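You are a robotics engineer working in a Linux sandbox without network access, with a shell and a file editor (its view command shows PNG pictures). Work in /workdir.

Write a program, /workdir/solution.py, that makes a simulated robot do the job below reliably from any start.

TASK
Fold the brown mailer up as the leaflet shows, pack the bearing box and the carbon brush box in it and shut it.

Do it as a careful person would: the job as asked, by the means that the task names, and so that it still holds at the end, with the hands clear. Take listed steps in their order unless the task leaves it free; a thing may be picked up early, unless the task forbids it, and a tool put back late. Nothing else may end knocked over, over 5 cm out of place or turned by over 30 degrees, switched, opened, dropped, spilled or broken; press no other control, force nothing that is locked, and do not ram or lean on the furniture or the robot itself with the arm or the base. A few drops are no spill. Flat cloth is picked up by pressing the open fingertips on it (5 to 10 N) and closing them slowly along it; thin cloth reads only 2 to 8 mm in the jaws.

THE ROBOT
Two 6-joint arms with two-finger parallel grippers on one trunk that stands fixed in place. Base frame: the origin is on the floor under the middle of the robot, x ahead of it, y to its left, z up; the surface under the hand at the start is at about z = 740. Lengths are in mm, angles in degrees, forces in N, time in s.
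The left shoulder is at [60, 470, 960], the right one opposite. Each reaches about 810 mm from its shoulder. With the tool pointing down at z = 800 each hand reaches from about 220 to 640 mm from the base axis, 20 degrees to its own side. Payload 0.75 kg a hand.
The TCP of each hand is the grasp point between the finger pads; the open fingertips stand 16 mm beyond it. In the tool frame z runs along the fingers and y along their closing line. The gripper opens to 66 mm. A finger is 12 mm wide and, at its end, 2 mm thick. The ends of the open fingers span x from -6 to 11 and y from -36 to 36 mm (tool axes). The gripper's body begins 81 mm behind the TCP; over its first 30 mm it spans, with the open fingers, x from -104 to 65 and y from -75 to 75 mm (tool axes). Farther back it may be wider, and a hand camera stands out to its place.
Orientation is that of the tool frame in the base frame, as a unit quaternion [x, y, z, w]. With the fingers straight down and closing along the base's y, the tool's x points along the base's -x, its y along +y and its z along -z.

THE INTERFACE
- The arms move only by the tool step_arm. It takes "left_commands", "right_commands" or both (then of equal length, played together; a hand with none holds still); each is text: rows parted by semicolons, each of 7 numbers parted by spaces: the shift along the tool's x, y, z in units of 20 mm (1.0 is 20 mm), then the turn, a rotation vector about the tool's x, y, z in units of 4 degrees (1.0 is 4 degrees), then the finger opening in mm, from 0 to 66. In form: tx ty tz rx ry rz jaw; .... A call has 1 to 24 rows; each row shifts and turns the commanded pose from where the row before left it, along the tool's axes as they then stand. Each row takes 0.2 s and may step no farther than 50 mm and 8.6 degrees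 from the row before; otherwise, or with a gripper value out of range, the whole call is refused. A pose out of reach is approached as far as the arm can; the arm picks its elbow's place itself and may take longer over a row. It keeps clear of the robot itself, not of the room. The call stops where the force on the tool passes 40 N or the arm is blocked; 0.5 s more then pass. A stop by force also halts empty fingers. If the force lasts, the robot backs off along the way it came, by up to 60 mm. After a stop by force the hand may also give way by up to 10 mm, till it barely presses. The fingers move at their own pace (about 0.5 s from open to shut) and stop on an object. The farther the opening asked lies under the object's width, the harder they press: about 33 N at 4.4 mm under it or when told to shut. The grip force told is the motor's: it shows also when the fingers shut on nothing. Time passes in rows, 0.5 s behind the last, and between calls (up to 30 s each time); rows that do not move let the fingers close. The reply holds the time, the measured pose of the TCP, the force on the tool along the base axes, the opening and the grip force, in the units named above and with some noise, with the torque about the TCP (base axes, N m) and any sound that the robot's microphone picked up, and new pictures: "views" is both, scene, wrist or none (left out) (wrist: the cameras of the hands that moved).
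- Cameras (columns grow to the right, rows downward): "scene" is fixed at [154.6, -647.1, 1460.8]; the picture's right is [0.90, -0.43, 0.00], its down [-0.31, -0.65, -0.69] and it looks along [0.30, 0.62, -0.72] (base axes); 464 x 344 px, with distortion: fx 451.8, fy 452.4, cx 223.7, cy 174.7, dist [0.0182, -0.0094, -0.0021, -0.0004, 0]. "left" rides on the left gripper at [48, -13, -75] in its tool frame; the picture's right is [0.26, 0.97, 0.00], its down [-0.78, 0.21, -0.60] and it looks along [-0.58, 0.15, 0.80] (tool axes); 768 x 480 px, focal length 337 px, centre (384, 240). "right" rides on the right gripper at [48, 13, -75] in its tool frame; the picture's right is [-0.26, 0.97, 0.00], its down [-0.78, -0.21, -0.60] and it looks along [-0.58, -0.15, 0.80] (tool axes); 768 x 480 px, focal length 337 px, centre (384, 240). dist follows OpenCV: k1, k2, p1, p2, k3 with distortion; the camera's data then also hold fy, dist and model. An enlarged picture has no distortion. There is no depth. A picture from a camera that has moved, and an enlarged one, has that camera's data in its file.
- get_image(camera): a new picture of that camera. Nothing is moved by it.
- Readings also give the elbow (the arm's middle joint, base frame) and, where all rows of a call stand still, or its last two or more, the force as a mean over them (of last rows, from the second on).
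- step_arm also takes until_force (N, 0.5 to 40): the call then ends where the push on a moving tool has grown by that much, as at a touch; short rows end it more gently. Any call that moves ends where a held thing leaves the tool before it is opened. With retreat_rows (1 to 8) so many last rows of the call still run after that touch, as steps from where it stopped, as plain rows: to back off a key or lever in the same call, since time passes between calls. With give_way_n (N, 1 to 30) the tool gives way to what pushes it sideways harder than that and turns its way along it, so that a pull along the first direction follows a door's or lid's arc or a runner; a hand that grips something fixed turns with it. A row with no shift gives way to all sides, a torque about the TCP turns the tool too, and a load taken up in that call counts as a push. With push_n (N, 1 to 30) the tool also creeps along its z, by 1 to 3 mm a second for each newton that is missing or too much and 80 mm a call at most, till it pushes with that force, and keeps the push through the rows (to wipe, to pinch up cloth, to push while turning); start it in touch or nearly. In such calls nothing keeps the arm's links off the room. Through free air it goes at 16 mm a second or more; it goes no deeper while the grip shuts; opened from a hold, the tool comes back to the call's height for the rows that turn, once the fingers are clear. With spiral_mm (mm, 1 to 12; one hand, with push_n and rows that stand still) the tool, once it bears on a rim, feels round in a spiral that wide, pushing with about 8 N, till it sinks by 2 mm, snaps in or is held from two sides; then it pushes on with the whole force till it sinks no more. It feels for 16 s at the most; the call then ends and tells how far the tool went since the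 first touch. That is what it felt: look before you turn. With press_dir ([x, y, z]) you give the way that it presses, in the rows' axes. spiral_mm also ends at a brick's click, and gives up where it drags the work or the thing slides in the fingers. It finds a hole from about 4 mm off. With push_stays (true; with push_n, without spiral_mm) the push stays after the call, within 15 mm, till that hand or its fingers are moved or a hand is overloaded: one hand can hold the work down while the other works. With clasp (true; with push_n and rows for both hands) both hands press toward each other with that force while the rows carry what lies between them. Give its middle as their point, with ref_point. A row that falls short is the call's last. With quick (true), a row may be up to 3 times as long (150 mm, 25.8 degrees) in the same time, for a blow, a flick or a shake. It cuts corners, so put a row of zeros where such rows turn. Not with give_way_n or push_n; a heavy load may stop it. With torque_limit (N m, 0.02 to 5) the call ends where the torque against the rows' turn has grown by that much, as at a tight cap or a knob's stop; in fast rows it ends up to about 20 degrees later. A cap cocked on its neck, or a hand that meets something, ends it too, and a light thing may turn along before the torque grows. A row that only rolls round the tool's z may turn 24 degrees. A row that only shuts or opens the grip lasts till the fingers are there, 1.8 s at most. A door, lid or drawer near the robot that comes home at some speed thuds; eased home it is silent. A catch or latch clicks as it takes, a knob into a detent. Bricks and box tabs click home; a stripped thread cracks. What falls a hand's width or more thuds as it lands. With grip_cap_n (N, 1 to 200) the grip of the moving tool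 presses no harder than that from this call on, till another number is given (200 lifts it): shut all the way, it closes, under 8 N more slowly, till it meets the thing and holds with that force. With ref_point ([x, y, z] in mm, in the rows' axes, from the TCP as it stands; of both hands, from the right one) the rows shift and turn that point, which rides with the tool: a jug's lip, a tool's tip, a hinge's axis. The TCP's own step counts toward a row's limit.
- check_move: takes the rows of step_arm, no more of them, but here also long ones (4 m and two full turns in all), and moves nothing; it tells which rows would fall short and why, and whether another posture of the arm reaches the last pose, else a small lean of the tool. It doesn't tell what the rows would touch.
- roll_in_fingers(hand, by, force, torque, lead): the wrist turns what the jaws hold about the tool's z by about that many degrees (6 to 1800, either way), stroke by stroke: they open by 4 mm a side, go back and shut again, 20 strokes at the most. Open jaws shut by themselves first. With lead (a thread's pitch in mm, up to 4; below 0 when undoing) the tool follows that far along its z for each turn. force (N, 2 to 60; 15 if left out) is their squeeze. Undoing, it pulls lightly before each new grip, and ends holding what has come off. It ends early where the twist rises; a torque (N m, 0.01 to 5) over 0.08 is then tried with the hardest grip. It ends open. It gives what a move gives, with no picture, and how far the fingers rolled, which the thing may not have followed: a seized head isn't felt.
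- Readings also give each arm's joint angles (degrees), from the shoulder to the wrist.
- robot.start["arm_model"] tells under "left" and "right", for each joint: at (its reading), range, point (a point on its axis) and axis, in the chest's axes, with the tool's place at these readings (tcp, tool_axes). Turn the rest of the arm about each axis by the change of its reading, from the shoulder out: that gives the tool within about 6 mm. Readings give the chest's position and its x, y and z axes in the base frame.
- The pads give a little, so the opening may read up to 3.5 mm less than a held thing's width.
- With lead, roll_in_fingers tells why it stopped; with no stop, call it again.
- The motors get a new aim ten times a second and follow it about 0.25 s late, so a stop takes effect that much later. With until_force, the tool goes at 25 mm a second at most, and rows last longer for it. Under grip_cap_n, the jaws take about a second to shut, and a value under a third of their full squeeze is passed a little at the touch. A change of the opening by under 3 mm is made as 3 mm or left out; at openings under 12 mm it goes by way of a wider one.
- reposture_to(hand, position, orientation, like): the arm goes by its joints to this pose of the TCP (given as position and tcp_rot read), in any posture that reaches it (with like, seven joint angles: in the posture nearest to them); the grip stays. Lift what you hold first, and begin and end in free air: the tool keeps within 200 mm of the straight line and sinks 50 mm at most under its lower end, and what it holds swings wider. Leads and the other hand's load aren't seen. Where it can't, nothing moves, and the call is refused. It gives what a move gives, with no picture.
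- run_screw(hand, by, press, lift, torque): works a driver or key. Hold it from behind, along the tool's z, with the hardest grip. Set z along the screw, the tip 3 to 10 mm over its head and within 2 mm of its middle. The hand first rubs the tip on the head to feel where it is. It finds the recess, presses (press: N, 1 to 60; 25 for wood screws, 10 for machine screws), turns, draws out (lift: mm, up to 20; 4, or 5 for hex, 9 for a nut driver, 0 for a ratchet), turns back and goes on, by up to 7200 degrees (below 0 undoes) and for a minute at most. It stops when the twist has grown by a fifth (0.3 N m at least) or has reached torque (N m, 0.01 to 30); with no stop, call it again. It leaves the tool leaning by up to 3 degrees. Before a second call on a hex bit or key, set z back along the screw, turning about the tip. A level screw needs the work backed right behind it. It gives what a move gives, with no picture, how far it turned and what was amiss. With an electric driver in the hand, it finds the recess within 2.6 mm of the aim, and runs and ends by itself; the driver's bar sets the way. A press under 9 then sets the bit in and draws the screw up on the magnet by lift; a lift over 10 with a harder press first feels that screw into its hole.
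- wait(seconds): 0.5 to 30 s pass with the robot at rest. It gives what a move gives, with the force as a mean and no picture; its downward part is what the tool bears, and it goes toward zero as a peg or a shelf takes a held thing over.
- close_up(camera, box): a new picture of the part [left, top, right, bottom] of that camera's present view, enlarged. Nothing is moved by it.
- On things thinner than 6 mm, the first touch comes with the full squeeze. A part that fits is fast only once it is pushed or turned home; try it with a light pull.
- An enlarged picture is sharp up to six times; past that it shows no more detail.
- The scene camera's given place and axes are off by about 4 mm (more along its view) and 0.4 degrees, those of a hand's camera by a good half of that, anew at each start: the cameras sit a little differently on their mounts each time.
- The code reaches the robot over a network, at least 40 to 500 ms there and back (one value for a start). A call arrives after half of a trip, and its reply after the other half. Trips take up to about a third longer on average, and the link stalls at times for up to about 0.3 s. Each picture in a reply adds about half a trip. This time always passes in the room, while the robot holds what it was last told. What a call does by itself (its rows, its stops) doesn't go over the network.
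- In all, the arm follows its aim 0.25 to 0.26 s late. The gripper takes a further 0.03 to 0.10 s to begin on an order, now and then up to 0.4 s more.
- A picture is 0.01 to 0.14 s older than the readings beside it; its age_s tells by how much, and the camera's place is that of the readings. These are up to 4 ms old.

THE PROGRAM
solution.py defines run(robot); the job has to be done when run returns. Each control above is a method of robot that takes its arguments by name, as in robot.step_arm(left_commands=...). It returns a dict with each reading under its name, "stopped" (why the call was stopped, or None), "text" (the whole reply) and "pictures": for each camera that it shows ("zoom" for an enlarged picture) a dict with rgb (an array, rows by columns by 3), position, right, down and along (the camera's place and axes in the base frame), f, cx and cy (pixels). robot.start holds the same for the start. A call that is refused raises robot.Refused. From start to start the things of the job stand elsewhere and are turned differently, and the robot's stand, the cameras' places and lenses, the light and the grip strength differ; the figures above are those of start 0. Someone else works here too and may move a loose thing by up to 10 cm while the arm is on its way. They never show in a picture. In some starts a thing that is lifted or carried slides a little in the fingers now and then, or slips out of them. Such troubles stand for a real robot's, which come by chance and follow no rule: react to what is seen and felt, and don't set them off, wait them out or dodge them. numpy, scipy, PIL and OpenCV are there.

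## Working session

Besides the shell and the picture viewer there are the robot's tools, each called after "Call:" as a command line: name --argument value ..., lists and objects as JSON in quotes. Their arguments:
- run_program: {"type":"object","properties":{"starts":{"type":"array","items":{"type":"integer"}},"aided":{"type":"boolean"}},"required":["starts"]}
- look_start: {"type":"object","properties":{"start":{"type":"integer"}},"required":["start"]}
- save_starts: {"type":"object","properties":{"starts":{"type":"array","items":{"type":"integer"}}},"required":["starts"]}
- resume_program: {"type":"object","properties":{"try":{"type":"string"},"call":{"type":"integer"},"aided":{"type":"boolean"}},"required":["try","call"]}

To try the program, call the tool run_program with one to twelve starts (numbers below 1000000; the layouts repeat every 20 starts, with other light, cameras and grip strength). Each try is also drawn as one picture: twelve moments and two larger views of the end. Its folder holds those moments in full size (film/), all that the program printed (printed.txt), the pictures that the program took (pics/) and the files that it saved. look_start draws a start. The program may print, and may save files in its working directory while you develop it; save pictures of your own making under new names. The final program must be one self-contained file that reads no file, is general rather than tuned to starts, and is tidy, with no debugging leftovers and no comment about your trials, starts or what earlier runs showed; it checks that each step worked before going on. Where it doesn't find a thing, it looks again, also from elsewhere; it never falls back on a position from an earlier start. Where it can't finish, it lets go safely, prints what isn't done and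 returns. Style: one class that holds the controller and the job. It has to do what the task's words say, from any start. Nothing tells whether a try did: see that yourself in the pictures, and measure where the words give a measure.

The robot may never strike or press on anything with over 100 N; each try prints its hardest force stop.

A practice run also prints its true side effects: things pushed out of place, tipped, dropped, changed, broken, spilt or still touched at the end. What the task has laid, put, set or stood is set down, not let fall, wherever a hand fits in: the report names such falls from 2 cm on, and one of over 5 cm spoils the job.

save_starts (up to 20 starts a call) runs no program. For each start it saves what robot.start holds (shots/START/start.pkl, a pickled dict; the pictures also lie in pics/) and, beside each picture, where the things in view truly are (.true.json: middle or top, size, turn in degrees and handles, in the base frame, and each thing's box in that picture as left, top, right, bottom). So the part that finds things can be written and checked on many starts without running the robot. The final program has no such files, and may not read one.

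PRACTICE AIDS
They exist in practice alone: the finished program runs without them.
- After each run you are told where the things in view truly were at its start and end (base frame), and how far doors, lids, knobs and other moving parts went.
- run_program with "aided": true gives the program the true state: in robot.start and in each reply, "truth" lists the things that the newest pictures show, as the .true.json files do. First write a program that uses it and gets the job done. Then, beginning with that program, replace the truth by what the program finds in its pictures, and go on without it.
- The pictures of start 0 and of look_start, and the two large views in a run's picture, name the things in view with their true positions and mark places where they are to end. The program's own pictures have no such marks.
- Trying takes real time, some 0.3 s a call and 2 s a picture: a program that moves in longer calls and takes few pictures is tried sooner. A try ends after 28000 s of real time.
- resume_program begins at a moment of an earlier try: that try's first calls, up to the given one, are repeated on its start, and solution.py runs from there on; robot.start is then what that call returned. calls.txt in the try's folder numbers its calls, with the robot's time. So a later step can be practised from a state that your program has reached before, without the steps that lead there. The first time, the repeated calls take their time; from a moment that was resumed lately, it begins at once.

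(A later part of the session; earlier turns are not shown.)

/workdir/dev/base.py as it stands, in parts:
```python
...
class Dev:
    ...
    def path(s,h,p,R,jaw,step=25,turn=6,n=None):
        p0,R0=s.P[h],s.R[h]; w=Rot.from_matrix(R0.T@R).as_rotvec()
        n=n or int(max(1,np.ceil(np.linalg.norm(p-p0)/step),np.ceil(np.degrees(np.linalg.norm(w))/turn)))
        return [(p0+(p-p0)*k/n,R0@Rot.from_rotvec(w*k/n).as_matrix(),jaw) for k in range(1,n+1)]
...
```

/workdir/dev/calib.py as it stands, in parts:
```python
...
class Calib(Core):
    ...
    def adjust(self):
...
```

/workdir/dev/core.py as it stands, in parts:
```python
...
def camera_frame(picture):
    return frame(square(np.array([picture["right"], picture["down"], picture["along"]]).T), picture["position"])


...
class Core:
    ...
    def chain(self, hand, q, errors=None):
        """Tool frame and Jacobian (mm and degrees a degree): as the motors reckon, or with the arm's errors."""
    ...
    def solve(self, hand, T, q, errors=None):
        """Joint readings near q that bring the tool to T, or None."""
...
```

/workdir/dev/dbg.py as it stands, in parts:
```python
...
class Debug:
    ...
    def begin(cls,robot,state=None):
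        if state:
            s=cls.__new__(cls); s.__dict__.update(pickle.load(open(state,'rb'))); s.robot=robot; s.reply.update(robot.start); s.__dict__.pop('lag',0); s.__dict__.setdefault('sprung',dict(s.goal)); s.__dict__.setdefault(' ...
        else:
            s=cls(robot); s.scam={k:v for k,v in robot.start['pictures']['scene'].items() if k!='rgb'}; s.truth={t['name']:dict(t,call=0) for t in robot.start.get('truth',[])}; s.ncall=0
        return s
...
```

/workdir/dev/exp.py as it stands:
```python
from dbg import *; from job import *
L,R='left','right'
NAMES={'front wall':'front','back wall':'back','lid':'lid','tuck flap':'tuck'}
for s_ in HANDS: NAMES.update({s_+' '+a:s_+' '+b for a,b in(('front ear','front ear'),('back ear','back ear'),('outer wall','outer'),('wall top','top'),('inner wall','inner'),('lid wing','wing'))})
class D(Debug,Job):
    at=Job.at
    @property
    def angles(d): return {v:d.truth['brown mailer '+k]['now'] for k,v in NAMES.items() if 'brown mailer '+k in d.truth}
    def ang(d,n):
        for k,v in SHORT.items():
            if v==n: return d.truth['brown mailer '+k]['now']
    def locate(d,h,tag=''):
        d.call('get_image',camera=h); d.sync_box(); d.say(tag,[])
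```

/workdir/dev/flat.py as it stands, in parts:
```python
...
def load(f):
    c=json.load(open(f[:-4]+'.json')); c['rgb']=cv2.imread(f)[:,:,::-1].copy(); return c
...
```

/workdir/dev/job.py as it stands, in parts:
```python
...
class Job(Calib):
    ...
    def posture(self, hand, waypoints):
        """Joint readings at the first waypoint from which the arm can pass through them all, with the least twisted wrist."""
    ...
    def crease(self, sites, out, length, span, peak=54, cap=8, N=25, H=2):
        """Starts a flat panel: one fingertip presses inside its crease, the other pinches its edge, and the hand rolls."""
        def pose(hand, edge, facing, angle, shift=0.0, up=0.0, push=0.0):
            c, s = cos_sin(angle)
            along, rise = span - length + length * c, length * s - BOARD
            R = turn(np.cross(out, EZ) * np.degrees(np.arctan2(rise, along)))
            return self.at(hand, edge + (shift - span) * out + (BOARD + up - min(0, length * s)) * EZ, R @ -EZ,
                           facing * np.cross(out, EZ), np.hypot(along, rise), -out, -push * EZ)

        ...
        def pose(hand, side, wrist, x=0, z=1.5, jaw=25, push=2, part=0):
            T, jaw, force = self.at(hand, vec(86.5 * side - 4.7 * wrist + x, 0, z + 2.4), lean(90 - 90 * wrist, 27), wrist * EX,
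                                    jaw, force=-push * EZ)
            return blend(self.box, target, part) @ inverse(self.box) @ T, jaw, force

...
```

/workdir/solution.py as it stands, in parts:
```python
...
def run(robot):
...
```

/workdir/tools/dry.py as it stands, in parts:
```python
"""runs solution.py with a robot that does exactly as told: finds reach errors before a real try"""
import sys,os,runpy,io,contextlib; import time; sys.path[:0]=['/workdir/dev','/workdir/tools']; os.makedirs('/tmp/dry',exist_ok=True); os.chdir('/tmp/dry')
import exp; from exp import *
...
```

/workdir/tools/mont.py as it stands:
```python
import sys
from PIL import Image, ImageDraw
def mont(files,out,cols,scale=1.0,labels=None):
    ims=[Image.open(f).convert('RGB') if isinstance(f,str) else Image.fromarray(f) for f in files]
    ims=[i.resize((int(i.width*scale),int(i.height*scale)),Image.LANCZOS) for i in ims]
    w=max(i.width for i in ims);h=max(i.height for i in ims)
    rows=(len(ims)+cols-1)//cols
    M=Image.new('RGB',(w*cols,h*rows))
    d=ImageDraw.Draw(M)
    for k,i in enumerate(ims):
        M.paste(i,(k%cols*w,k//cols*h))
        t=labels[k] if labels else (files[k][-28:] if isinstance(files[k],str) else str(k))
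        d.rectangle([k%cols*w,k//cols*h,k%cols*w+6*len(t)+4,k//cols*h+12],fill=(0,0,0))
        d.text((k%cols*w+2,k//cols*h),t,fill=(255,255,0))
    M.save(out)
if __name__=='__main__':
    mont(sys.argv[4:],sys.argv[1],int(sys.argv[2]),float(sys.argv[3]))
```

View /workdir/view/m.png

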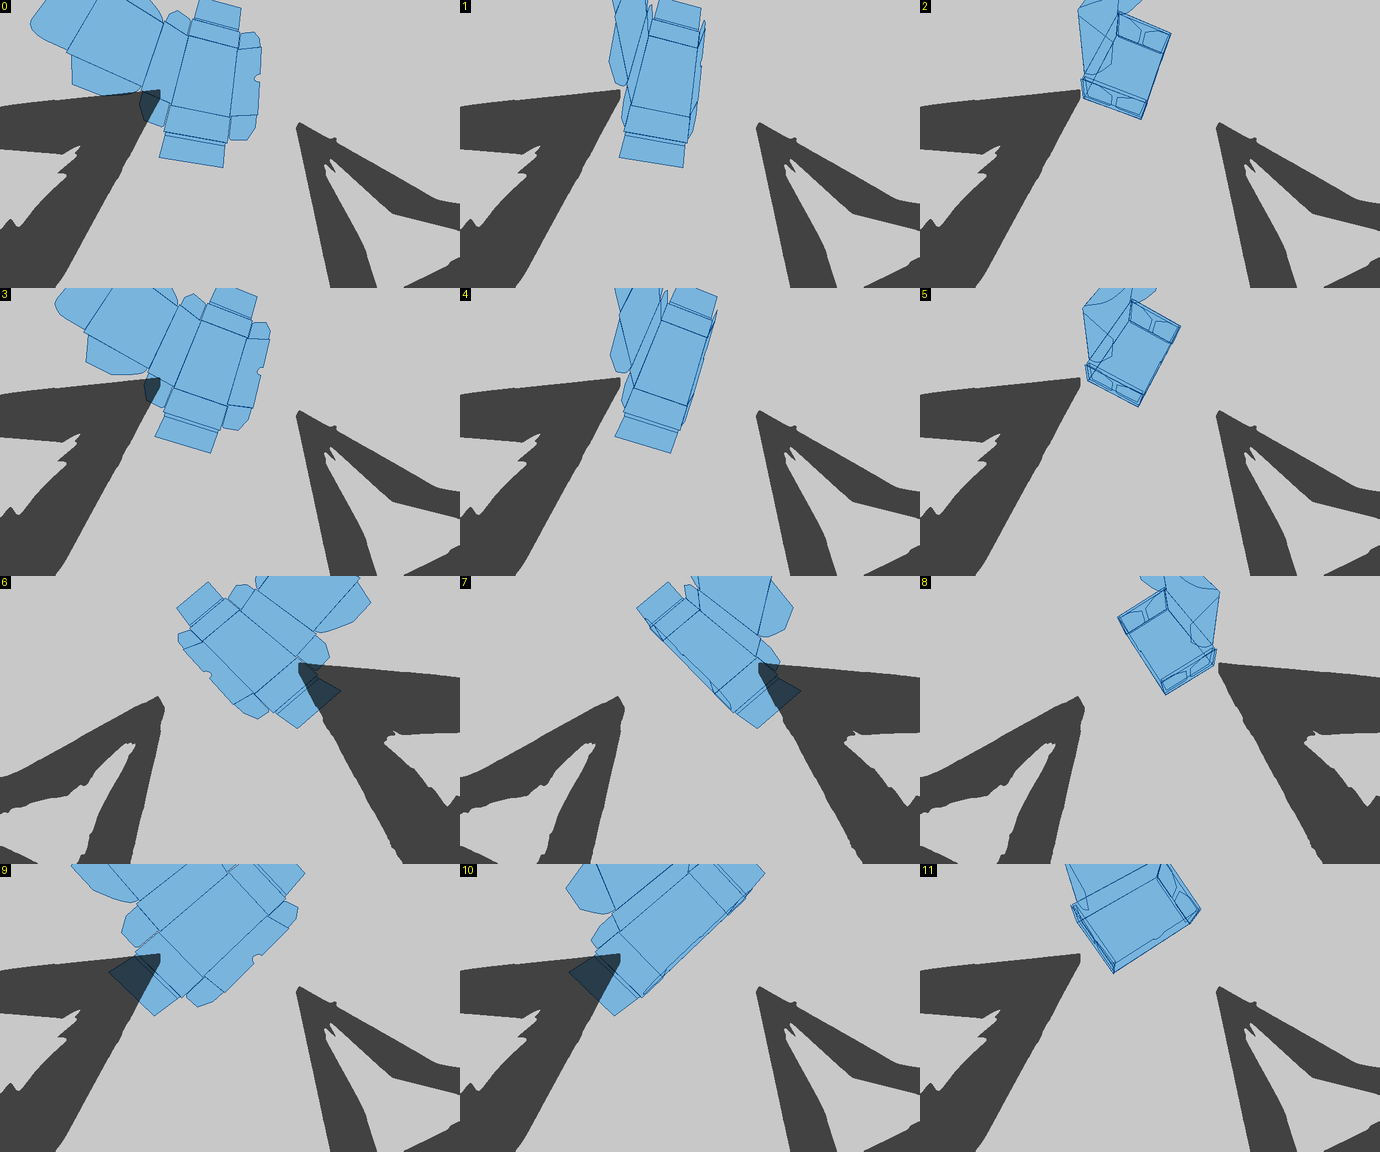

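```bash
mkdir -p /workdir/src && cd /workdir/src && cat > 1_head.py <<'EOF'
"""Folds the brown mailer, packs the bearing box and the carbon brush box in it and shuts it.

Lengths are in mm, angles in degrees, forces in N. The mailer's frame has its origin under the middle of its floor,
X along its long side and Y toward its lid. Moves at the mailer are written for the right hand and mirrored for the left.
"""
import re

import cv2
import numpy as np
from scipy import ndimage

HANDS = ("left", "right")
OTHER = dict(left="right", right="left")
SIDE = dict(left=-1, right=1)
EX, EY, EZ = np.eye(3)
NO_FORCE = np.zeros(3)
TABLE = 740.0
# The edge of the robot's own stand (x and z).
STAND = 178.0, 833.0


class Failed(Exception):
    """A move did not go as meant; it may be tried again."""


class Slipped(Failed):
    """The fingers lost what they held."""


class Unfinished(Exception):
    """A step of the job could not be done."""


# -------------------------------------------------------------------- geometry

def vec(*values):
    return np.array(values, float)


def unit(v):
    return np.asarray(v, float) / np.linalg.norm(v)


def cos_sin(degrees):
    return np.cos(np.radians(degrees)), np.sin(np.radians(degrees))


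def wrap(degrees):
    return (degrees + 180) % 360 - 180


def angle_from(a, b, axis):
    return np.degrees(np.arctan2(np.cross(a, b) @ axis, a @ b))


def turn(degrees):
    """Rotation matrix of a rotation vector."""
    return cv2.Rodrigues(np.radians(np.asarray(degrees, float)))[0]


def turn_of(R):
    """Rotation vector of a rotation matrix."""
    if np.trace(R) > 2.9:
        w = vec(R[2, 1] - R[1, 2], R[0, 2] - R[2, 0], R[1, 0] - R[0, 1]) / 2
        s = np.linalg.norm(w)
        return np.degrees(w * (np.arcsin(s) / s if s > 1e-9 else 1))
    return np.degrees(cv2.Rodrigues(np.ascontiguousarray(R))[0].ravel())


def square(M):
    u, _, v = np.linalg.svd(np.asarray(M, float))
    return u @ v


def from_quaternion(q):
    q = unit(q) * (1 if q[3] >= 0 else -1)
    s = np.linalg.norm(q[:3])
    return turn(q[:3] / max(s, 1e-12) * np.degrees(2 * np.arctan2(s, q[3])))


def to_quaternion(R):
    w = np.radians(turn_of(R))
    a = np.linalg.norm(w)
    return np.r_[w / max(a, 1e-12) * np.sin(a / 2), np.cos(a / 2)]


def frame(R=np.eye(3), p=(0, 0, 0)):
    T = np.eye(4)
    T[:3, :3], T[:3, 3] = R, p
    return T


def on_bench(x, y, yaw):
    return frame(turn(EZ * yaw), (x, y, TABLE))


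def nudge(x):
    """Frame of a shift x[:3] and a turn x[3:6]."""
    return frame(turn(x[3:6]), x[:3])


def offset_of(T):
    return np.r_[T[:3, 3], turn_of(T[:3, :3])]


def inverse(T):
    return frame(T[:3, :3].T, -T[:3, :3].T @ T[:3, 3])


def apply(T, points):
    return np.asarray(points, float) @ T[:3, :3].T + T[:3, 3]


def about(axis, point, degrees):
    R = turn(axis * degrees)
    return frame(R, point - R @ point)


def blend(A, B, f):
    return frame(A[:3, :3] @ turn(f * turn_of(A[:3, :3].T @ B[:3, :3])), A[:3, 3] + f * (B[:3, 3] - A[:3, 3]))


def near(A, B, mm, degrees):
    gap = offset_of(inverse(A) @ B)
    return np.linalg.norm(gap[:3] / mm) < 1 and np.linalg.norm(gap[3:]) < degrees


def heading(azimuth, tilt):
    """Direction that leans by tilt from straight down toward azimuth."""
    (c, s), (down, out) = cos_sin(azimuth), cos_sin(tilt)
    return vec(out * c, out * s, -down)


def lean(azimuth, tilt):
    """Way of the fingers when the wrist lies toward azimuth from their tips, tilt from straight above."""
    return heading(azimuth + 180, tilt)


def aim(z, x):
    """Axes with z as given and x as near as can be to the one given."""
    y = unit(np.cross(z, x))
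    return np.stack([np.cross(y, unit(z)), y, unit(z)], 1)


def keys_from(keys, start):
    """The rows from where their first number passes start, led by a row for that place."""
    first = [np.interp(start, [key[0] for key in keys], column) for column in zip(*keys)]
    return [(start, *first[1:])] + [key for key in keys if key[0] > start + 3]


# -------------------------------------------------------------------- the gripper and the arms

JOINTS = [0, 1, 3, 4, 5, 6]
TIP = vec(5, 0, 16)
WRIST = vec(0, 0, -184)
# The gripper as blocks in the tool's frame (x, y and z from and to): fingers, rail, two cameras and wrist.
BLOCKS = np.array([(-8, 16, -40, 40, -10, 16), (-27, 29, -60, 60, -72, -10), (-30, 30, -75, 75, -103, -72),
                   (38, 65, -28, 28, -98, -68), (-118, -30, -21, 21, -140, -90), (-35, 35, -38, 38, -215, -103)], float)
SHELL = np.array([(x, y, z) for b in BLOCKS
                  for x in np.linspace(*b[:2], 3) for y in np.linspace(*b[2:4], 4) for z in np.linspace(*b[4:], 3)])
BODY = SHELL[72:180]
MOUNT = {hand: frame(aim([-0.5777, -0.1548 * s, 0.8014], [-0.2588 * s, 0.9659, 0]), [47.6, 12.8 * s, -74.5])
         for hand, s in SIDE.items()}
# Spread of an arm's errors: joint zeros, foot, camera mount, length of upper arm and forearm.
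ARM_SPREAD = np.r_[1.5, 1.0, 1.0, 3, 3, 3, 4, 4, 4, 0.5, 0.5, 0.5, 3, 3, 3, 0.25, 0.25, 0.25, 1.5, 1.5]
# How far each joint sags and how far its friction holds it back: unloaded, and for each N m of load.
SAG = np.array([[0, 0.135, 0, 0, 0, -0.1], [0, 0.136, 0.074, 0.54, 0.26, 3.7]])
FRICTION = np.array([[0.19, 0.546, 0.46, 0.2, 0.23, 0.23], [0, 0.066, 0, 0, 0.08, 0]])
# Stiffness of the joints, N m a degree.
STIFFNESS = np.radians([130.0, 265.0, 250.0, 60.0, 115.0, 30.0])


# -------------------------------------------------------------------- the things

BOARD = 3.0
# The right half of the blank: for each panel the one it hangs on, a point of its crease, the way it lies from there,
# and its outline.
HALF_BLANK = {
    "floor": (None, (0, 0), (0, 0), [(93.2, -56.5), (93.2, 56.5)]),
    "front": ("floor", (0, -56.5), (0, -1), [(90, -111.4), (90, -56.5)]),
    "back": ("floor", (0, 56.5), (0, 1), [(90, 56.5), (90, 111.7)]),
    "lid": ("back", (0, 111.7), (0, 1), [(82, 111.7), (82, 221.1)]),
    "tuck": ("lid", (0, 221.1), (0, 1), [(77.3, 221.1), (77.3, 247.5), (75.6, 256), (70.8, 263), (63.7, 267.8), (55.3, 269.5)]),
    "wing": ("lid", (82, 0), (1, 0), [(82, 114.3), (89, 115.3), (96, 118.5), (104, 125.5), (113, 137.5), (127.3, 160.5),
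                                      (127.3, 198), (82, 214.5)]),
    "front ear": ("front", (90, 0), (1, 0), [(90, -109), (116.5, -107.5), (142, -93.5), (142, -63.5), (138, -59.6), (90, -59.6)]),
    "back ear": ("back", (90, 0), (1, 0), [(90, 59.6), (138, 59.6), (142, 63.5), (142, 93.5), (116.5, 107.5), (90, 109)]),
    "outer": ("floor", (93.2, 0), (1, 0), [(93.2, -57.7), (148.3, -57.7), (148.3, 57.7), (93.2, 57.7)]),
    "top": ("outer", (148.3, 0), (1, 0), [(148.3, -54), (155.1, -53.6), (155.1, 53.6), (148.3, 54)]),
    "inner": ("top", (155.1, 0), (1, 0), [(155.1, -53.6), (207.4, -50.7), (207.4, 50.7), (155.1, 53.6)]),
}


def blank_panels():
    """All panels by name, each after the one it hangs on: (parent, point of the crease, its axis, outline)."""
    panels = {}
    for name, (parent, point, way, outline) in HALF_BLANK.items():
        right = np.array([(x, y, BOARD / 2) for x, y in outline])
        left = (right * (-1, 1, 1))[::-1]
        if not way[0]:
            panels[name] = parent, vec(*point, BOARD / 2), np.cross((*way, 0), EZ), np.r_[right, left]
            continue
        for hand, corners in zip(HANDS, (left, right)):
            panels[f"{hand} {name}"] = (parent if parent in panels else f"{hand} {parent}",
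                                        vec(SIDE[hand] * point[0], 0, BOARD / 2), -SIDE[hand] * EY, corners)
    return panels


def make_shape(panels, thickness, colour):
    """A thing of hinged slabs, with its corners, points along its edges and points all over it, each led by its slab's number."""
    names, corners, edges, spots = list(panels), [], [], []
    carries = np.eye(len(names))
    for k, (parent, _, _, outline) in enumerate(panels.values()):
        if parent:
            carries[k] += carries[names.index(parent)]
        middle = outline.mean(0)
        for a, b in zip(outline, np.roll(outline, -1, 0)):
            length = np.linalg.norm(b - a)
            n = max(1, int(length / 4))
            corners += [(k, *(a + EZ * face * thickness / 2)) for face in (-1, 1)]
            edges += [(k, *(a + (b - a) * (i + 0.5) / n), *unit(b - a)) for i in range(n)]
            spots += [(k, *(middle + (p - middle) * f)) for p in np.linspace(a, b, int(length / 22) + 2)[1:] for f in (0.5, 1)]
    return dict(panels=panels, thickness=thickness, colour=colour, carries=carries,
                corners=np.array(corners), edges=np.array(edges), spots=np.array(spots))


def small_box(width, length, height, colour):
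    outline = np.array([(x * width, y * length, height) for x, y in ((1, -1), (1, 1), (-1, 1), (-1, -1))]) / 2
    return make_shape({"body": (None, np.zeros(3), np.zeros(3), outline)}, height, colour) | dict(size=vec(width, length, height))


MAILER = make_shape(blank_panels(), BOARD, "brown")
# For each small box its shape, the hand on whose side it lies and its place on the mailer's floor.
GOODS = {"bearing box": (small_box(52, 52, 18, "blue"), "left", (-27, 3)),
         "carbon brush box": (small_box(42, 85, 17, "orange"), "right", (34, 4))}


def fold(angles, shape=MAILER):
    """For each panel, the frame that takes it from the flat blank to where these angles of the creases put it."""
    frames = {}
    for name, (parent, point, axis, _) in shape["panels"].items():
        frames[name] = frames[parent] @ about(axis, point, angles.get(name, 0.0)) if parent else np.eye(4)
    return frames


def placed(frames, rows):
    """The points in rows, each moved by the frame whose number leads its row."""
    T = np.array(list(frames))[rows[:, 0].astype(int)]
    return np.einsum("nij,nj->ni", T[:, :3, :3], rows[:, 1:4]) + T[:, :3, 3]


def surface(angles):
    return placed(fold(angles).values(), MAILER["spots"])


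EOF
cat > 2_see.py <<'EOF'
# -------------------------------------------------------------------- pictures

def project(view, points):
    d = (np.asarray(points, float) - view["eye"][:3, 3]) @ view["eye"][:3, :3]
    z = np.maximum(d[..., 2], 15.0)
    x, y = d[..., 0] / z, d[..., 1] / z
    if view.get("dist") is not None and len(view["dist"]) == 5:
        k1, k2, p1, p2, k3 = view["dist"]
        r = np.minimum(x * x + y * y, 2.0)
        s = 1 + r * (k1 + r * (k2 + r * k3))
        x, y = x * s + 2 * p1 * x * y + p2 * (r + 2 * x * x), y * s + p1 * (r + 2 * y * y) + 2 * p2 * x * y
    return np.stack([view["cx"] + view["f"] * x, view["cy"] + view.get("fy", view["f"]) * y], -1)


def sample(image, uv, outside=0.0):
    return ndimage.map_coordinates(image, [uv[..., 1], uv[..., 0]], order=1, cval=outside)


def bench_grid(step, height=0):
    """Points all over the part of the bench that the hands can reach."""
    return np.stack(np.meshgrid(np.arange(210, 621, step), np.arange(-560, 561, step), TABLE + height, indexing="ij"), -1)[:, :, 0]


def bench_colour(views):
    """Colour of the grey bench in one camera's pictures: the cooler of the two that make up the middle of the bench."""
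    points = bench_grid(6).reshape(-1, 3)
    points = points[np.abs(points[:, 1]) < 270]
    colours = np.concatenate([np.stack([sample(view["rgb"][..., k], project(view, points)) for k in range(3)], 1) for view in views])
    colours = colours[colours.max(1) > 0.45 * np.percentile(colours.max(1), 95)]
    warmth = np.log((colours[:, 0] + 5) / (colours[:, 2] + 5))
    card = np.percentile(warmth, 85)
    return np.median(colours[np.abs(warmth - card + 0.47) < 0.15], 0)


def tint(view, colour):
    """Adds to the view, for that colour: how far each pixel has it, where it can't be told, and a small picture of votes."""
    if colour not in view:
        rgb = cv2.GaussianBlur(view["rgb"], (0, 0), 0.8) * (view["grey"].mean() / view["grey"]).astype(np.float32)
        red, green, blue = np.log(rgb + 6).transpose(2, 0, 1)
        light = rgb.max(2) / np.percentile(rgb[::4, ::4].max(2), 85)
        paint = {"brown": (red - blue) / 0.46, "blue": (blue - red - 0.1) / 0.55, "orange": (red - green - 0.22) / 0.3}[colour]
        paint = np.clip(paint, 0, 1)
        dark = (light < 0.2) | (light < 0.42) & (np.abs(red - blue) < 0.4)
        dark = cv2.morphologyEx(dark.astype(np.uint8), cv2.MORPH_OPEN, np.ones((5, 5)))
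        votes = np.where(dark, 0, 2 * paint - 1).astype(np.float32)
        view[colour] = dict(paint=paint, hidden=cv2.dilate(dark, np.ones((7, 7))).astype(np.float32),
                            votes=cv2.resize(votes, None, fx=0.25, fy=0.25, interpolation=cv2.INTER_AREA))
    return view[colour]


def shadow(view, shape, frames, scale):
    """Mask of where the thing shows in the picture, at that scale."""
    mask = np.zeros(np.round(np.array(view["rgb"].shape[:2]) * scale).astype(int), np.uint8)
    corners = np.round(((project(view, placed(frames, shape["corners"])) + 0.5) * scale - 0.5) * 8).astype(np.int32)
    for slab in np.split(corners, np.flatnonzero(np.diff(shape["corners"][:, 0])) + 1):
        cv2.fillConvexPoly(mask, cv2.convexHull(slab), 1, shift=3)
    return mask


def contour(view, shape, frames):
    """The points of the thing's edges that stand out against the background: slab, place, pixel and outward normal."""
    slabs = shape["edges"][:, 0].astype(int)
    middle, turns = placed(frames, shape["edges"]), frames[slabs, :3, :3]
    along = project(view, middle + np.einsum("nij,nj->ni", turns, shape["edges"][:, 4:])) - project(view, middle)
    across = along[:, ::-1] * (1, -1) / (np.linalg.norm(along, axis=1, keepdims=True) + 1e-9)
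    half = turns[:, :, 2] * shape["thickness"] / 2
    half *= np.sign(((project(view, middle + half) - project(view, middle)) * across).sum(1))[:, None]
    slabs, points, normals = np.r_[slabs, slabs], np.r_[middle + half, middle - half], np.r_[across, -across]
    uv, mask, hidden = project(view, points), shadow(view, shape, frames, 2), tint(view, shape["colour"])["hidden"]
    blocked = sum(sample(mask, 2 * (uv + d * normals) + 0.5, 1) + sample(hidden, uv + (d - 2) * normals, 1) for d in (1, 4))
    return [values[blocked == 0] for values in (slabs, points, uv, normals)]


def edge_gaps(paint, uv, normals, reach):
    """How far along each normal the colour ends, and whether it clearly does."""
    steps = np.arange(-reach - 1, reach + 1.01, 0.5)
    profile = sample(paint, uv[:, None] + steps[:, None] * normals[:, None])
    fall, steps = profile[:, :-4] - profile[:, 4:], steps[2:-2]
    best = (fall * (1 - 0.4 * np.abs(steps) / reach)).argmax(1)
    peak = np.maximum(fall - 0.5 * fall[np.arange(len(uv)), best, None], 0) * (np.abs(steps - steps[best, None]) < 2.1)
    return peak @ steps / (peak.sum(1) + 1e-9), peak.max(1, initial=0) > 0.08


def locate(shape, views, pose, spread, angles=None, pivot=None, search=True):
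    """Fits a thing to pictures, first by its area and then by its edges.

    spread tells how far off the guess may be: shift and turn about the pivot, then each crease. Gives the pose, the
    angles, the share of the edges that were found in their place, and the information on the pose."""
    names = list(shape["panels"])
    pivot = pose if pivot is None else pivot
    guess = np.r_[np.zeros(6), [(angles or {}).get(name, 0.0) for name in names]]
    spread = np.r_[spread, np.zeros(len(guess) - len(spread))] + 1e-3
    x = guess.copy()

    def frames_of(x):
        return pivot @ nudge(x) @ inverse(pivot) @ pose @ np.array(list(fold(dict(zip(names, x[6:])), shape).values()))

    def score(x):
        frames = frames_of(x)
        votes = sum((tint(view, shape["colour"])["votes"] * shadow(view, shape, frames, 0.25)).sum() for view in views)
        return votes - 1.5 * np.abs((x - guess) / spread).sum()

    best = score(x)
    for part, count in ((0.5, 5), (0.5, 5), (0.25, 2), (0.12, 1), (0.12, 1), (0.06, 1)) if search else ():
        for step in np.diag(part * spread)[spread > 2.5]:
            best, x = max([(best, x)] + [(score(x + k * step), x + k * step) for k in range(-count, count + 1) if k],
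                          key=lambda found: found[0])

    hinges = np.array([(k, *point, *axis) for k, (_, point, axis, _) in enumerate(shape["panels"].values())])
    for reach in 12, 9, 6, 4, 3, 2.5:
        frames, base = frames_of(x), pivot @ nudge(x)
        hinge_points, hinge_axes = placed(frames, hinges), np.einsum("nij,nj->ni", frames[:, :3, :3], hinges[:, 4:])
        rows, gaps, found = [], [], []
        for view in views:
            slabs, points, uv, normals = contour(view, shape, frames)
            slope = np.stack([((project(view, points + e) - uv) * normals).sum(1) for e in np.eye(3)], 1)
            swing = (np.cross(points[:, None] - hinge_points, slope[:, None]) * hinge_axes).sum(2) * shape["carries"][slabs]
            rows.append(np.c_[slope @ pivot[:3, :3], np.radians(np.c_[np.cross(points - base[:3, 3], slope) @ pivot[:3, :3], swing])])
            gap, clear = edge_gaps(view[shape["colour"]]["paint"], uv, normals, reach)
            gaps.append(gap)
            found.append(clear)
        J, gaps, found = np.concatenate(rows), np.concatenate(gaps), np.concatenate(found)
        misses = gaps
        for _ in range(4):
            weights = found / (1 + (4 * misses / reach) ** 2)
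            information = J.T @ (J * weights[:, None]) + np.diag(spread ** -2.0)
            step = np.linalg.solve(information, J.T @ (weights * gaps) + (guess - x) / spread ** 2)
            misses = gaps - J @ step
        x = x + step
    share = (found & (np.abs(misses) < 1.5)).sum() / max(len(found), 0.05 * len(shape["edges"]), 20)
    return frames_of(x)[0], dict(zip(names, x[6:])), share, information[:6, :6]


EOF
cat > /workdir/tools/pv.py <<'EOF'
import sys,glob,pickle,time,json; sys.path[:0]=['/workdir/tools']
exec(open('/workdir/src/1_head.py').read()+open('/workdir/src/2_see.py').read())
from mont import mont
np.set_printoptions(suppress=True,precision=2,linewidth=200)
def cam(c): return frame(square(np.array([c["right"], c["down"], c["along"]]).T), c["position"])
def shot(s,k):
    c=json.load(open(f'/workdir/shots/{s}/pics/000_{k}.json')); c['rgb']=cv2.imread(f'/workdir/shots/{s}/pics/000_{k}.png')[:,:,::-1].astype(np.float32); c['eye']=cam(c); return c
def truth(s):
    T={}
    for f in glob.glob(f'/workdir/shots/{s}/pics/*.true.json'):
        j=json.load(open(f))
        for t in (j if isinstance(j,list) else j.get('things',j)): T[t['name']]=t
    return T
def overlay(view,shape,pose,angles={},zoom=None):
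    F=pose@np.array(list(fold(angles,shape).values())); I=view['rgb'].clip(0,255).astype(np.uint8).copy(); t=tint(view,shape['colour'])
    I[t['hidden']>0]//=2
    sl,P,uv,n=contour(view,shape,F); g,ok=edge_gaps(t['paint'],uv,n,2.5)
    for u,o,gg in zip(uv,ok,g): cv2.circle(I,(int(round(u[0])),int(round(u[1]))),1,(0,200,0) if o and abs(gg)<1.5 else (255,0,0),-1)
    if zoom:
        u=project(view,pose[:3,3]); I=cv2.getRectSubPix(I,(zoom,zoom),(float(u[0]),float(u[1])))
    return I
def pose3(T): return np.r_[T[:2,3],np.degrees(np.arctan2(T[1,0],T[0,0]))]
EOF
cat > /tmp/a.py <<'EOF'
exec(open('/workdir/tools/pv.py').read())
sys.path.insert(0,'/workdir/dev')
import exp
# calibration pictures of an earlier run: compare with the old fit
for run in('038_start17','006_start15'):
    st=pickle.load(open(f'/workdir/runs/{run}/state_cal.pkl','rb'))
    class Rb: start={}
    d=exp.D.begin(Rb,f'/workdir/runs/{run}/state_cal.pkl'); ims=[]
    fs=[f for f in sorted(glob.glob(f'/workdir/runs/{run}/my/*t.png'))][:len(st['sights'])]
    s=int(run.split('start')[1]); grey={h:bench_colour([shot(s,h)]) for h in HANDS}; print(grey)
    for f,(h,q,C,W) in zip(fs,st['sights']):
        v=pickle.load(open(f[:-3]+'pkl','rb'))[0]; v['rgb']=cv2.imread(f)[:,:,::-1].astype(np.float32); v['eye']=cam(v); v['grey']=grey[h]
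        t=time.time(); pose,_,share,info=locate(MAILER,[v],st['box']@nudge([8,-8,0,0,0,2]),[12,12,12,4,4,4],pivot=v['eye'])
        print(h[0],'%.2f'%share,offset_of(inverse(C)@inverse(pose)@v['eye']),'model',offset_of(inverse(d.eye(h,q))@st['box']@inverse(pose)@v['eye']),np.sqrt(np.diag(np.linalg.inv(info)))[[0,3]],'%.2f'%(time.time()-t)); ims.append(overlay(v,MAILER,pose))
mont(ims,'/workdir/view/m.png',4,.55)
EOF
python /tmp/a.py
```

```text
{'left': array([158.7, 162.2, 160.7], dtype=float32), 'right': array([141.3, 139.5, 138.2], dtype=float32)}
l 0.97 [-0.6 -0.1  0.1  0.   0.1  0. ] model [-0.9 -0.3  0.3 -0.   0.   0.1] [0.7 0.1] 0.13
l 0.99 [-0.  -0.1  0.2  0.   0.  -0. ] model [ 0.1 -0.   0.1  0.   0.  -0.1] [0.3 0.1] 0.12
l 0.97 [ 1.2  0.1 -0.2  0.  -0.1 -0.1] model [ 1.  -0.1 -0.4  0.  -0.  -0.1] [0.3 0. ] 0.13
l 0.96 [-0.3 -0.7  0.  -0.1  0.   0. ] model [-0.2 -0.5 -0.  -0.1 -0.   0. ] [0.3 0. ] 0.13
l 0.97 [ 1.   0.5  0.7  0.1 -0.1 -0. ] model [ 1.2  0.7  0.8  0.1 -0.1 -0.1] [0.5 0.1] 0.13
l 0.85 [ 0.9 -1.  -0.5 -0.1 -0.2  0. ] model [ 1.3 -1.2 -0.6 -0.1 -0.4  0.2] [1.2 0.2] 0.13
r 0.93 [ 0.3 -0.5  0.1 -0.1 -0.  -0. ] model [ 0.4 -0.5  0.3 -0.1  0.   0. ] [0.8 0.1] 0.11
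r 0.97 [ 0.3 -0.2  0.2 -0.  -0.  -0. ] model [ 0.3 -0.2  0.2  0.  -0.1 -0. ] [0.4 0.1] 0.11
r 0.96 [-1.  -0.1  0.  -0.   0.1  0.1] model [-0.9 -0.4  0.  -0.   0.   0.1] [0.3 0. ] 0.19
r 0.96 [ 0.5 -0.5 -0.  -0.  -0.1  0. ] model [ 0.3 -0.5 -0.2 -0.  -0.1  0.1] [0.3 0. ] 0.12
r 0.98 [-0.5  0.1  0.6  0.   0.1  0. ] model [-0.7  0.3  0.5 -0.   0.1  0. ] [0.5 0.1] 0.13
r 0.89 [-1.2 -0.8 -0.5 -0.1  0.3 -0.1] model [-1.4 -1.  -0.6 -0.1  0.4 -0.2] [1.3 0.1] 0.19
{'left': array([125.6, 110.9,  96.8], dtype=float32), 'right': array([119.2, 107.3,  94.8], dtype=float32)}
l 0.93 [-1.   0.4  0.4  0.1  0.1  0.1] model [-0.9  0.2  0.7  0.1  0.1  0.1] [0.9 0.1] 0.13
l 0.99 [-0.4 -0.1  0.3 -0.   0.1 -0. ] model [-0.4  0.1  0.4  0.   0.  -0.1] [0.3 0.1] 0.13
l 0.97 [ 0.7  0.1  0.5  0.  -0.1 -0. ] model [ 0.5 -0.   0.3  0.  -0.1  0. ] [0.3 0. ] 0.14
l 0.90 [-0.5 -0.6  0.2 -0.1  0.  -0. ] model [-0.4 -0.8  0.3 -0.1  0.1 -0. ] [0.4 0. ] 0.13
l 0.97 [ 0.6  1.   1.   0.2 -0.1  0. ] model [ 0.7  1.2  0.9  0.1 -0.1  0. ] [0.6 0.1] 0.16
l 0.88 [ 2.1 -1.7 -0.7 -0.2 -0.5  0. ] model [ 1.9 -1.3 -0.8 -0.1 -0.4  0. ] [1.3 0.1] 0.12
r 0.93 [ 1.8  0.8  0.4  0.2 -0.2 -0.1] model [ 1.6  0.2  0.5  0.1 -0.1 -0.1] [0.9 0.1] 0.12
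r 0.96 [ 0.2 -0.3  0.4 -0.  -0.   0. ] model [ 0.1 -0.1  0.3  0.  -0.   0.1] [0.3 0.1] 0.19
r 0.99 [-0.8  0.1  0.6  0.   0.1  0. ] model [-0.7 -0.1  0.4 -0.   0.1  0. ] [0.3 0. ] 0.12
r 0.96 [ 0.2 -0.6  0.4 -0.1  0.   0. ] model [-0.1 -0.4  0.4 -0.   0.1  0. ] [0.4 0. ] 0.11
r 0.93 [-1.   1.1  1.4  0.2  0.2 -0. ] model [-0.9  1.3  1.3  0.2  0.2  0. ] [0.5 0.1] 0.11
r 0.87 [-2.2 -2.6 -2.  -0.2  0.6  0.1] model [-1.8 -2.3 -1.8 -0.2  0.5  0. ] [1.3 0.1] 0.10
```

```bash
cd /workdir && cat > /tmp/a.py <<'EOF'
exec(open('/workdir/tools/pv.py').read())
sys.path.insert(0,'/workdir/dev')
import exp, core
for run in('038_start17','006_start15'):
    st=pickle.load(open(f'/workdir/runs/{run}/state_cal.pkl','rb'))
    class Rb: start={}
    d=exp.D.begin(Rb,f'/workdir/runs/{run}/state_cal.pkl'); ims=[]
    fs=[f for f in sorted(glob.glob(f'/workdir/runs/{run}/my/*t.png'))][:len(st['sights'])]
    s=int(run.split('start')[1]); grey={h:bench_colour([shot(s,h)]) for h in HANDS}; new=[]
    d.adjust(); print('old chi',(d.chi[:72]**2).mean(),(d.chi[72:]**2).mean()); old=dict(d.errors); ob=d.box.copy()
    for f,(h,q,C,W) in zip(fs,st['sights']):
        v=pickle.load(open(f[:-3]+'pkl','rb'))[0]; v['rgb']=cv2.imread(f)[:,:,::-1].astype(np.float32); v['eye']=cam(v); v['grey']=grey[h]
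        pose,_,share,info=locate(MAILER,[v],st['box']@nudge([8,-8,0,0,0,2]),[12,12,12,4,4,4],pivot=v['eye'])
        cov=np.linalg.inv(info)*.5**2+np.diag([.25]*3+[.06]*3)**2
        new.append((h,q,inverse(pose)@v['eye'],np.linalg.cholesky(np.linalg.inv(cov)).T))
        F=pose@np.array(list(fold({}).values())); sl,P,uv,n=contour(v,MAILER,F); g,ok=edge_gaps(v['brown']['paint'],uv,n,2.5)
        Pl=apply(inverse(pose),P); top=Pl[:,2]>1.5
        print('  gap top %.2f (%d) bottom %.2f (%d) rms %.2f'%(np.median(g[ok&top]),top.sum(),np.median(g[ok&~top]) if (~top).any() else 0,(~top).sum(),np.std(g[ok])),end='')
    print()
    d.sights=new; d.adjust(); print('new chi',(d.chi[:72]**2).mean(),(d.chi[72:]**2).mean())
    for h in HANDS:
        for tip,az,tilt in(((100,100,0),0,0),((200,0,0),0,15),((60,-110,0),-90,20),((30,0,0),-13,30)):
            w=d.point(h,vec(*tip),az,tilt)
            try: q=d.posture(h,[w])
            except Exception: continue
            print(h[0],apply(inverse(d.box)@d.chain(h,q,d.errors[h])[0],TIP)-apply(inverse(ob)@d.chain(h,q,old[h])[0],TIP),end=' ')
    print()
EOF
python /tmp/a.py
```

```text
old chi 0.37791396519027476 0.4118760452375035
  gap top -0.02 (148) bottom 0.14 (29) rms 0.50  gap top -0.03 (100) bottom 0.07 (51) rms 0.50  gap top -0.06 (223) bottom 0.04 (94) rms 0.41  gap top -0.01 (193) bottom 0.02 (77) rms 0.46  gap top -0.05 (131) bottom -0.14 (51) rms 0.42  gap top 0.02 (81) bottom -0.14 (7) rms 0.66  gap top 0.01 (145) bottom 0.07 (28) rms 0.59  gap top 0.03 (102) bottom -0.02 (30) rms 0.46  gap top -0.06 (193) bottom 0.04 (110) rms 0.47  gap top -0.02 (211) bottom -0.02 (73) rms 0.44  gap top -0.02 (125) bottom 0.01 (48) rms 0.43  gap top 0.03 (83) bottom 0.01 (9) rms 0.61
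new chi 0.7450864433950408 0.408249315236592
l [-0.1  0.1 -0.1] l [-0.8  0.  -0.6] l [-0.8 -0.3 -0.7] l [-0.7 -0.1 -0.5] r [ 0.   0.1 -0.2] r [ 0.4 -0.  -0.6] r [ 0.5 -0.2 -0.8] r [ 0.4 -0.1 -0.5] 
old chi 0.31187257855869505 0.16765113057792252
  gap top -0.02 (181) bottom 0.21 (28) rms 0.67  gap top -0.02 (95) bottom 0.12 (52) rms 0.47  gap top -0.05 (205) bottom 0.11 (104) rms 0.41  gap top -0.01 (200) bottom 0.10 (80) rms 0.58  gap top 0.03 (136) bottom -0.01 (42) rms 0.47  gap top 0.03 (86) bottom 0.10 (12) rms 0.61  gap top 0.01 (154) bottom 0.10 (29) rms 0.67  gap top -0.02 (97) bottom 0.11 (50) rms 0.52  gap top -0.02 (212) bottom 0.09 (106) rms 0.35  gap top -0.01 (198) bottom 0.08 (81) rms 0.53  gap top 0.00 (134) bottom -0.05 (46) rms 0.57  gap top 0.04 (80) bottom 0.13 (11) rms 0.61
new chi 1.1228288121798178 0.14059830689631675
l [-0.1  0.1  0.4] l [-0.8 -0.  -0.1] l [-0.8 -0.5 -0.1] l [-0.7 -0.2  0. ] r [0.  0.3 0.9] r [1.1 0.2 0.3] r [ 1.3 -0.2  0. ] r [1.1 0.1 0.3] 
```

```bash
cd /workdir && python - <<'EOF'
import re
s=open('src/1_head.py').read()
s=s.replace('''[(90, -111.4), (90, -56.5)]),
    "back"''','''[(2, -100.7), (7.6, -103.8), (10.8, -111.4), (90, -111.4), (90, -56.5)]),
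    "back"''')
s=s.replace('''[(155.1, -53.6), (207.4, -50.7), (207.4, 50.7), (155.1, 53.6)]),''','''[(155.1, -53.6), (207.4, -50.7), (207.4, -41), (210.7, -40), (210.7, -20), (207.4, -19),
                                          (207.4, 19), (210.7, 20), (210.7, 40), (207.4, 41), (207.4, 50.7), (155.1, 53.6)]),''')
s=s.replace('''            corners += [(k, *(a + EZ * face * thickness / 2)) for face in (-1, 1)]
''','''            corners.append((k, *a))
''')
open('src/1_head.py','w').write(s)
s=open('src/2_see.py').read()
a=s.index('    corners = np.round(((project'); b=s.index('    return mask')
s=s[:a]+'''    slabs = shape["corners"][:, 0].astype(int)
    middle, half = placed(frames, shape["corners"]), frames[slabs, :3, 2] * shape["thickness"] / 2
    corners = np.round(((project(view, np.r_[middle + half, middle - half]) + 0.5) * scale - 0.5) * 8).astype(np.int32)
    for face in np.split(corners, np.flatnonzero(np.diff(np.r_[slabs, slabs + len(frames)])) + 1):
        cv2.fillPoly(mask, [face], 1, shift=3)
'''+s[b:]
open('src/2_see.py','w').write(s)
EOF
cat > /tmp/a.py <<'EOF'
exec(open('/workdir/tools/pv.py').read())
sys.path.insert(0,'/workdir/dev')
import exp, core
R={}; S=4; X,Y=np.meshgrid(np.arange(0,220,1/S),np.arange(280,-120,-1/S)); acc=np.zeros(X.shape+(3,)); cnt=np.zeros(X.shape)
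for run in('038_start17','006_start15','010_start17'):
    st=pickle.load(open(f'/workdir/runs/{run}/state_cal.pkl','rb'))
    fs=[f for f in sorted(glob.glob(f'/workdir/runs/{run}/my/*t.png'))][:len(st['sights'])]
    s=int(run.split('start')[1]); grey={h:bench_colour([shot(s,h)]) for h in HANDS}
    for f,(h,q,C,W) in zip(fs,st['sights']):
        v=pickle.load(open(f[:-3]+'pkl','rb'))[0]; v['rgb']=cv2.imread(f)[:,:,::-1].astype(np.float32); v['eye']=C; v['grey']=grey[h]
        F=np.array(list(fold({}).values())); sl,P,uv,n=contour(v,MAILER,F); g,ok=edge_gaps(v['brown']['paint'],uv,n,4)
        slope=np.stack([((project(v,P+e)-uv)*n).sum(1) for e in np.eye(3)],1); k=np.linalg.norm(slope[:,:2],axis=1)
        for p,gg,kk,o,ss in zip(P,g,k,ok,sl):
            if o and kk>.9: R.setdefault((list(MAILER['panels'])[ss].replace('left ','').replace('right ',''),round(abs(p[0]),1),round(p[1],1)),[]).append((gg/kk,p[2]>1.5,kk))
for name,(_,_,_,o) in HALF_BLANK.items():
    o=np.array(o,float); 
    if name in('front','tuck'): o=np.r_[o,[[0,o[-1,1]]]]
    out=[]
    for a,b in zip(o,o[1:]):
        L=np.linalg.norm(b-a); t=(b-a)/L; e=[((np.array(k[1:])-a)@t/L,*x) for k,v in R.items() if k[0]==name and abs((np.array(k[1:])-a)@[t[1],-t[0]])<.2 and 0<(np.array(k[1:])-a)@t<L for x in v]
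        if len(e)>8:
            e=np.array(e); m=lambda w:'%.2f'%np.median(e[w,1]) if w.sum()>3 else '-'
            out.append(f"{a}->{b} n{len(e)} first {m(e[:,0]<.4)} last {m(e[:,0]>.6)} top {m(e[:,2]>0)} bot {m(e[:,2]==0)}")
    print(name); print('\n'.join('   '+x for x in out))
EOF
python /tmp/a.py
```

```text
floor

front
   [   2.  -100.7]->[   7.6 -103.8] n29 first - last - top -0.13 bot -0.91
   [   7.6 -103.8]->[  10.8 -111.4] n42 first -0.34 last -0.27 top -0.28 bot -1.17
   [  10.8 -111.4]->[  90.  -111.4] n566 first 0.04 last -0.00 top 0.05 bot -0.10
   [  90.  -111.4]->[ 90.  -56.5] n14 first -0.05 last 1.17 top 1.00 bot -
back
   [90.  56.5]->[ 90.  111.7] n32 first 0.37 last 0.43 top 0.54 bot 0.32
lid
   [ 82.  111.7]->[ 82.  221.1] n33 first 0.81 last -0.28 top 1.18 bot 0.27
tuck
   [ 77.3 221.1]->[ 77.3 247.5] n70 first -0.97 last -0.11 top 0.44 bot -0.15
   [ 77.3 247.5]->[ 75.6 256. ] n25 first -0.11 last -0.10 top 0.05 bot -0.16
   [ 75.6 256. ]->[ 70.8 263. ] n21 first -0.01 last 0.08 top 0.09 bot -0.55
   [ 70.8 263. ]->[ 63.7 267.8] n12 first 0.04 last 0.06 top 0.05 bot -
   [ 63.7 267.8]->[ 55.3 269.5] n14 first 0.24 last 0.33 top 0.30 bot -
   [ 55.3 269.5]->[  0.  269.5] n87 first 0.48 last 0.41 top 0.44 bot -
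wing
   [ 89.  115.3]->[ 96.  118.5] n21 first - last - top 0.25 bot -0.21
   [ 96.  118.5]->[104.  125.5] n60 first -0.21 last -0.10 top 0.53 bot -0.46
   [104.  125.5]->[113.  137.5] n93 first 0.41 last 1.01 top 1.21 bot 0.23
   [113.  137.5]->[127.3 160.5] n135 first 1.07 last 0.37 top 1.24 bot 0.43
   [127.3 160.5]->[127.3 198. ] n65 first 0.36 last 0.41 top 0.41 bot -0.76
   [127.3 198. ]->[ 82.  214.5] n52 first 0.07 last 0.14 top 0.14 bot -
front ear
   [  90. -109.]->[ 116.5 -107.5] n127 first 0.32 last 0.16 top 0.27 bot 0.11
   [ 116.5 -107.5]->[142.  -93.5] n113 first 0.12 last -0.07 top 0.16 bot -0.56
   [142.  -93.5]->[142.  -63.5] n93 first -0.55 last 0.01 top 0.17 bot -1.41
   [142.  -63.5]->[138.  -59.6] n12 first - last - top 0.22 bot -0.73
back ear
   [138.   59.6]->[142.   63.5] n28 first - last - top 0.15 bot -0.27
   [142.   63.5]->[142.   93.5] n165 first 0.04 last -0.02 top 0.04 bot -0.65
   [142.   93.5]->[116.5 107.5] n184 first 0.02 last 0.18 top 0.14 bot -0.12
   [116.5 107.5]->[ 90. 109.] n134 first 0.20 last 0.42 top 0.30 bot -
outer
   [ 93.2 -57.7]->[148.3 -57.7] n35 first - last 0.34 top 0.55 bot 0.21
   [148.3 -57.7]->[148.3  57.7] n38 first 0.58 last 0.40 top 0.54 bot -0.47
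   [148.3  57.7]->[93.2 57.7] n47 first 0.29 last - top 0.35 bot 0.27
top
   [148.3 -54. ]->[155.1 -53.6] n16 first - last - top 0.26 bot -0.15
   [155.1  53.6]->[148.3  54. ] n28 first - last - top -0.10 bot -0.09
inner
   [155.1 -53.6]->[207.4 -50.7] n275 first 0.05 last 0.04 top 0.30 bot -0.01
   [207.4 -50.7]->[207.4 -41. ] n35 first 0.27 last 0.22 top 0.32 bot -0.70
   [207.4 -41. ]->[210.7 -40. ] n18 first - last - top -0.36 bot -1.57
   [210.7 -40. ]->[210.7 -20. ] n108 first -0.42 last -0.49 top -0.36 bot -0.82
   [210.7 -20. ]->[207.4 -19. ] n16 first - last - top 0.13 bot -1.09
   [207.4 -19. ]->[207.4  19. ] n171 first -0.10 last -0.25 top 0.28 bot -0.28
   [207.4  19. ]->[210.7  20. ] n18 first - last - top 0.19 bot -1.37
   [210.7  20. ]->[210.7  40. ] n58 first -0.57 last -0.62 top -0.52 bot -0.77
   [210.7  40. ]->[207.4  41. ] n11 first - last - top -0.37 bot -
   [207.4  41. ]->[207.4  50.7] n24 first 0.11 last -0.11 top 0.12 bot -0.66
   [207.4  50.7]->[155.1  53.6] n439 first 0.19 last 0.15 top 0.25 bot 0.11
```

```bash
cd /workdir && python - <<'EOF'
s=open('src/1_head.py').read()
s=s.replace('210.7','210.2').replace('(55.3, 269.5)','(55.3, 269.8)').replace('(113, 137.5), (127.3, 160.5),','(114, 137), (127.5, 160.5),').replace('(127.3, 198)','(127.5, 198)')
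s=s.replace('right = np.array([(x, y, BOARD / 2) for x, y in outline])','right = np.array([(x, y, 0.63 * BOARD) for x, y in outline])').replace('make_shape(blank_panels(), BOARD, "brown")','make_shape(blank_panels(), 0.8 * BOARD, "brown")')
open('src/1_head.py','w').write(s)
EOF
cat > /tmp/a.py <<'EOF'
exec(open('/workdir/tools/pv.py').read())
sys.path.insert(0,'/workdir/dev')
import exp, core
for run in('038_start17','006_start15'):
    st=pickle.load(open(f'/workdir/runs/{run}/state_cal.pkl','rb'))
    class Rb: start={}
    d=exp.D.begin(Rb,f'/workdir/runs/{run}/state_cal.pkl'); ims=[]
    fs=[f for f in sorted(glob.glob(f'/workdir/runs/{run}/my/*t.png'))][:len(st['sights'])]
    s=int(run.split('start')[1]); grey={h:bench_colour([shot(s,h)]) for h in HANDS}; new=[]
    d.adjust(); print('old chi',(d.chi[:72]**2).mean(),(d.chi[72:]**2).mean()); old=dict(d.errors); ob=d.box.copy()
    for f,(h,q,C,W) in zip(fs,st['sights']):
        v=pickle.load(open(f[:-3]+'pkl','rb'))[0]; v['rgb']=cv2.imread(f)[:,:,::-1].astype(np.float32); v['eye']=cam(v); v['grey']=grey[h]
        pose,_,share,info=locate(MAILER,[v],st['box']@nudge([8,-8,0,0,0,2]),[12,12,12,4,4,4],pivot=v['eye'])
        cov=np.linalg.inv(info)*.5**2+np.diag([.25]*3+[.06]*3)**2
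        new.append((h,q,inverse(pose)@v['eye'],np.linalg.cholesky(np.linalg.inv(cov)).T)); ims.append(overlay(v,MAILER,pose)); print('%.2f'%share,end=' ')
    d.sights=new; d.adjust(); print('new chi',(d.chi[:72]**2).mean(),(d.chi[72:]**2).mean())
    for h in HANDS:
        for tip,az,tilt in(((100,100,0),0,0),((200,0,0),0,15),((60,-110,0),-90,20),((30,0,0),-13,30)):
            w=d.point(h,vec(*tip),az,tilt)
            try: q=d.posture(h,[w])
            except Exception: continue
            print(h[0],apply(inverse(d.box)@d.chain(h,q,d.errors[h])[0],TIP)-apply(inverse(ob)@d.chain(h,q,old[h])[0],TIP),end=' ')
    print()
mont([i[:,:,::-1] for i in ims],'/workdir/view/m.png',3,.7)
EOF
python /tmp/a.py
```

```text
old chi 0.37791396519027476 0.4118760452375035
1.00 0.99 1.00 1.00 0.98 1.00 0.97 0.99 1.00 0.99 1.00 1.00 new chi 0.6850935314233114 0.4162969168601844
l [-0.  0.  0.] l [-0.5 -0.1 -0.3] l [-0.5 -0.3 -0.4] l [-0.5 -0.1 -0.3] r [ 0.  -0.1 -0. ] r [ 0.3 -0.  -0.4] r [ 0.6 -0.  -0.6] r [ 0.4 -0.1 -0.3] 
old chi 0.31187257855869505 0.16765113057792252
0.99 0.98 1.00 0.96 0.99 1.00 0.99 0.99 1.00 0.99 0.96 1.00 new chi 0.7431951309179561 0.12703855069122402
l [-0.1  0.   0.7] l [-0.6 -0.1  0.3] l [-0.4 -0.6  0.4] l [-0.4 -0.3  0.4] r [ 0.2 -0.1  0.6] r [ 0.7 -0.1  0.1] r [ 0.9 -0.3  0. ] r [ 0.8 -0.2  0.2] 
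```

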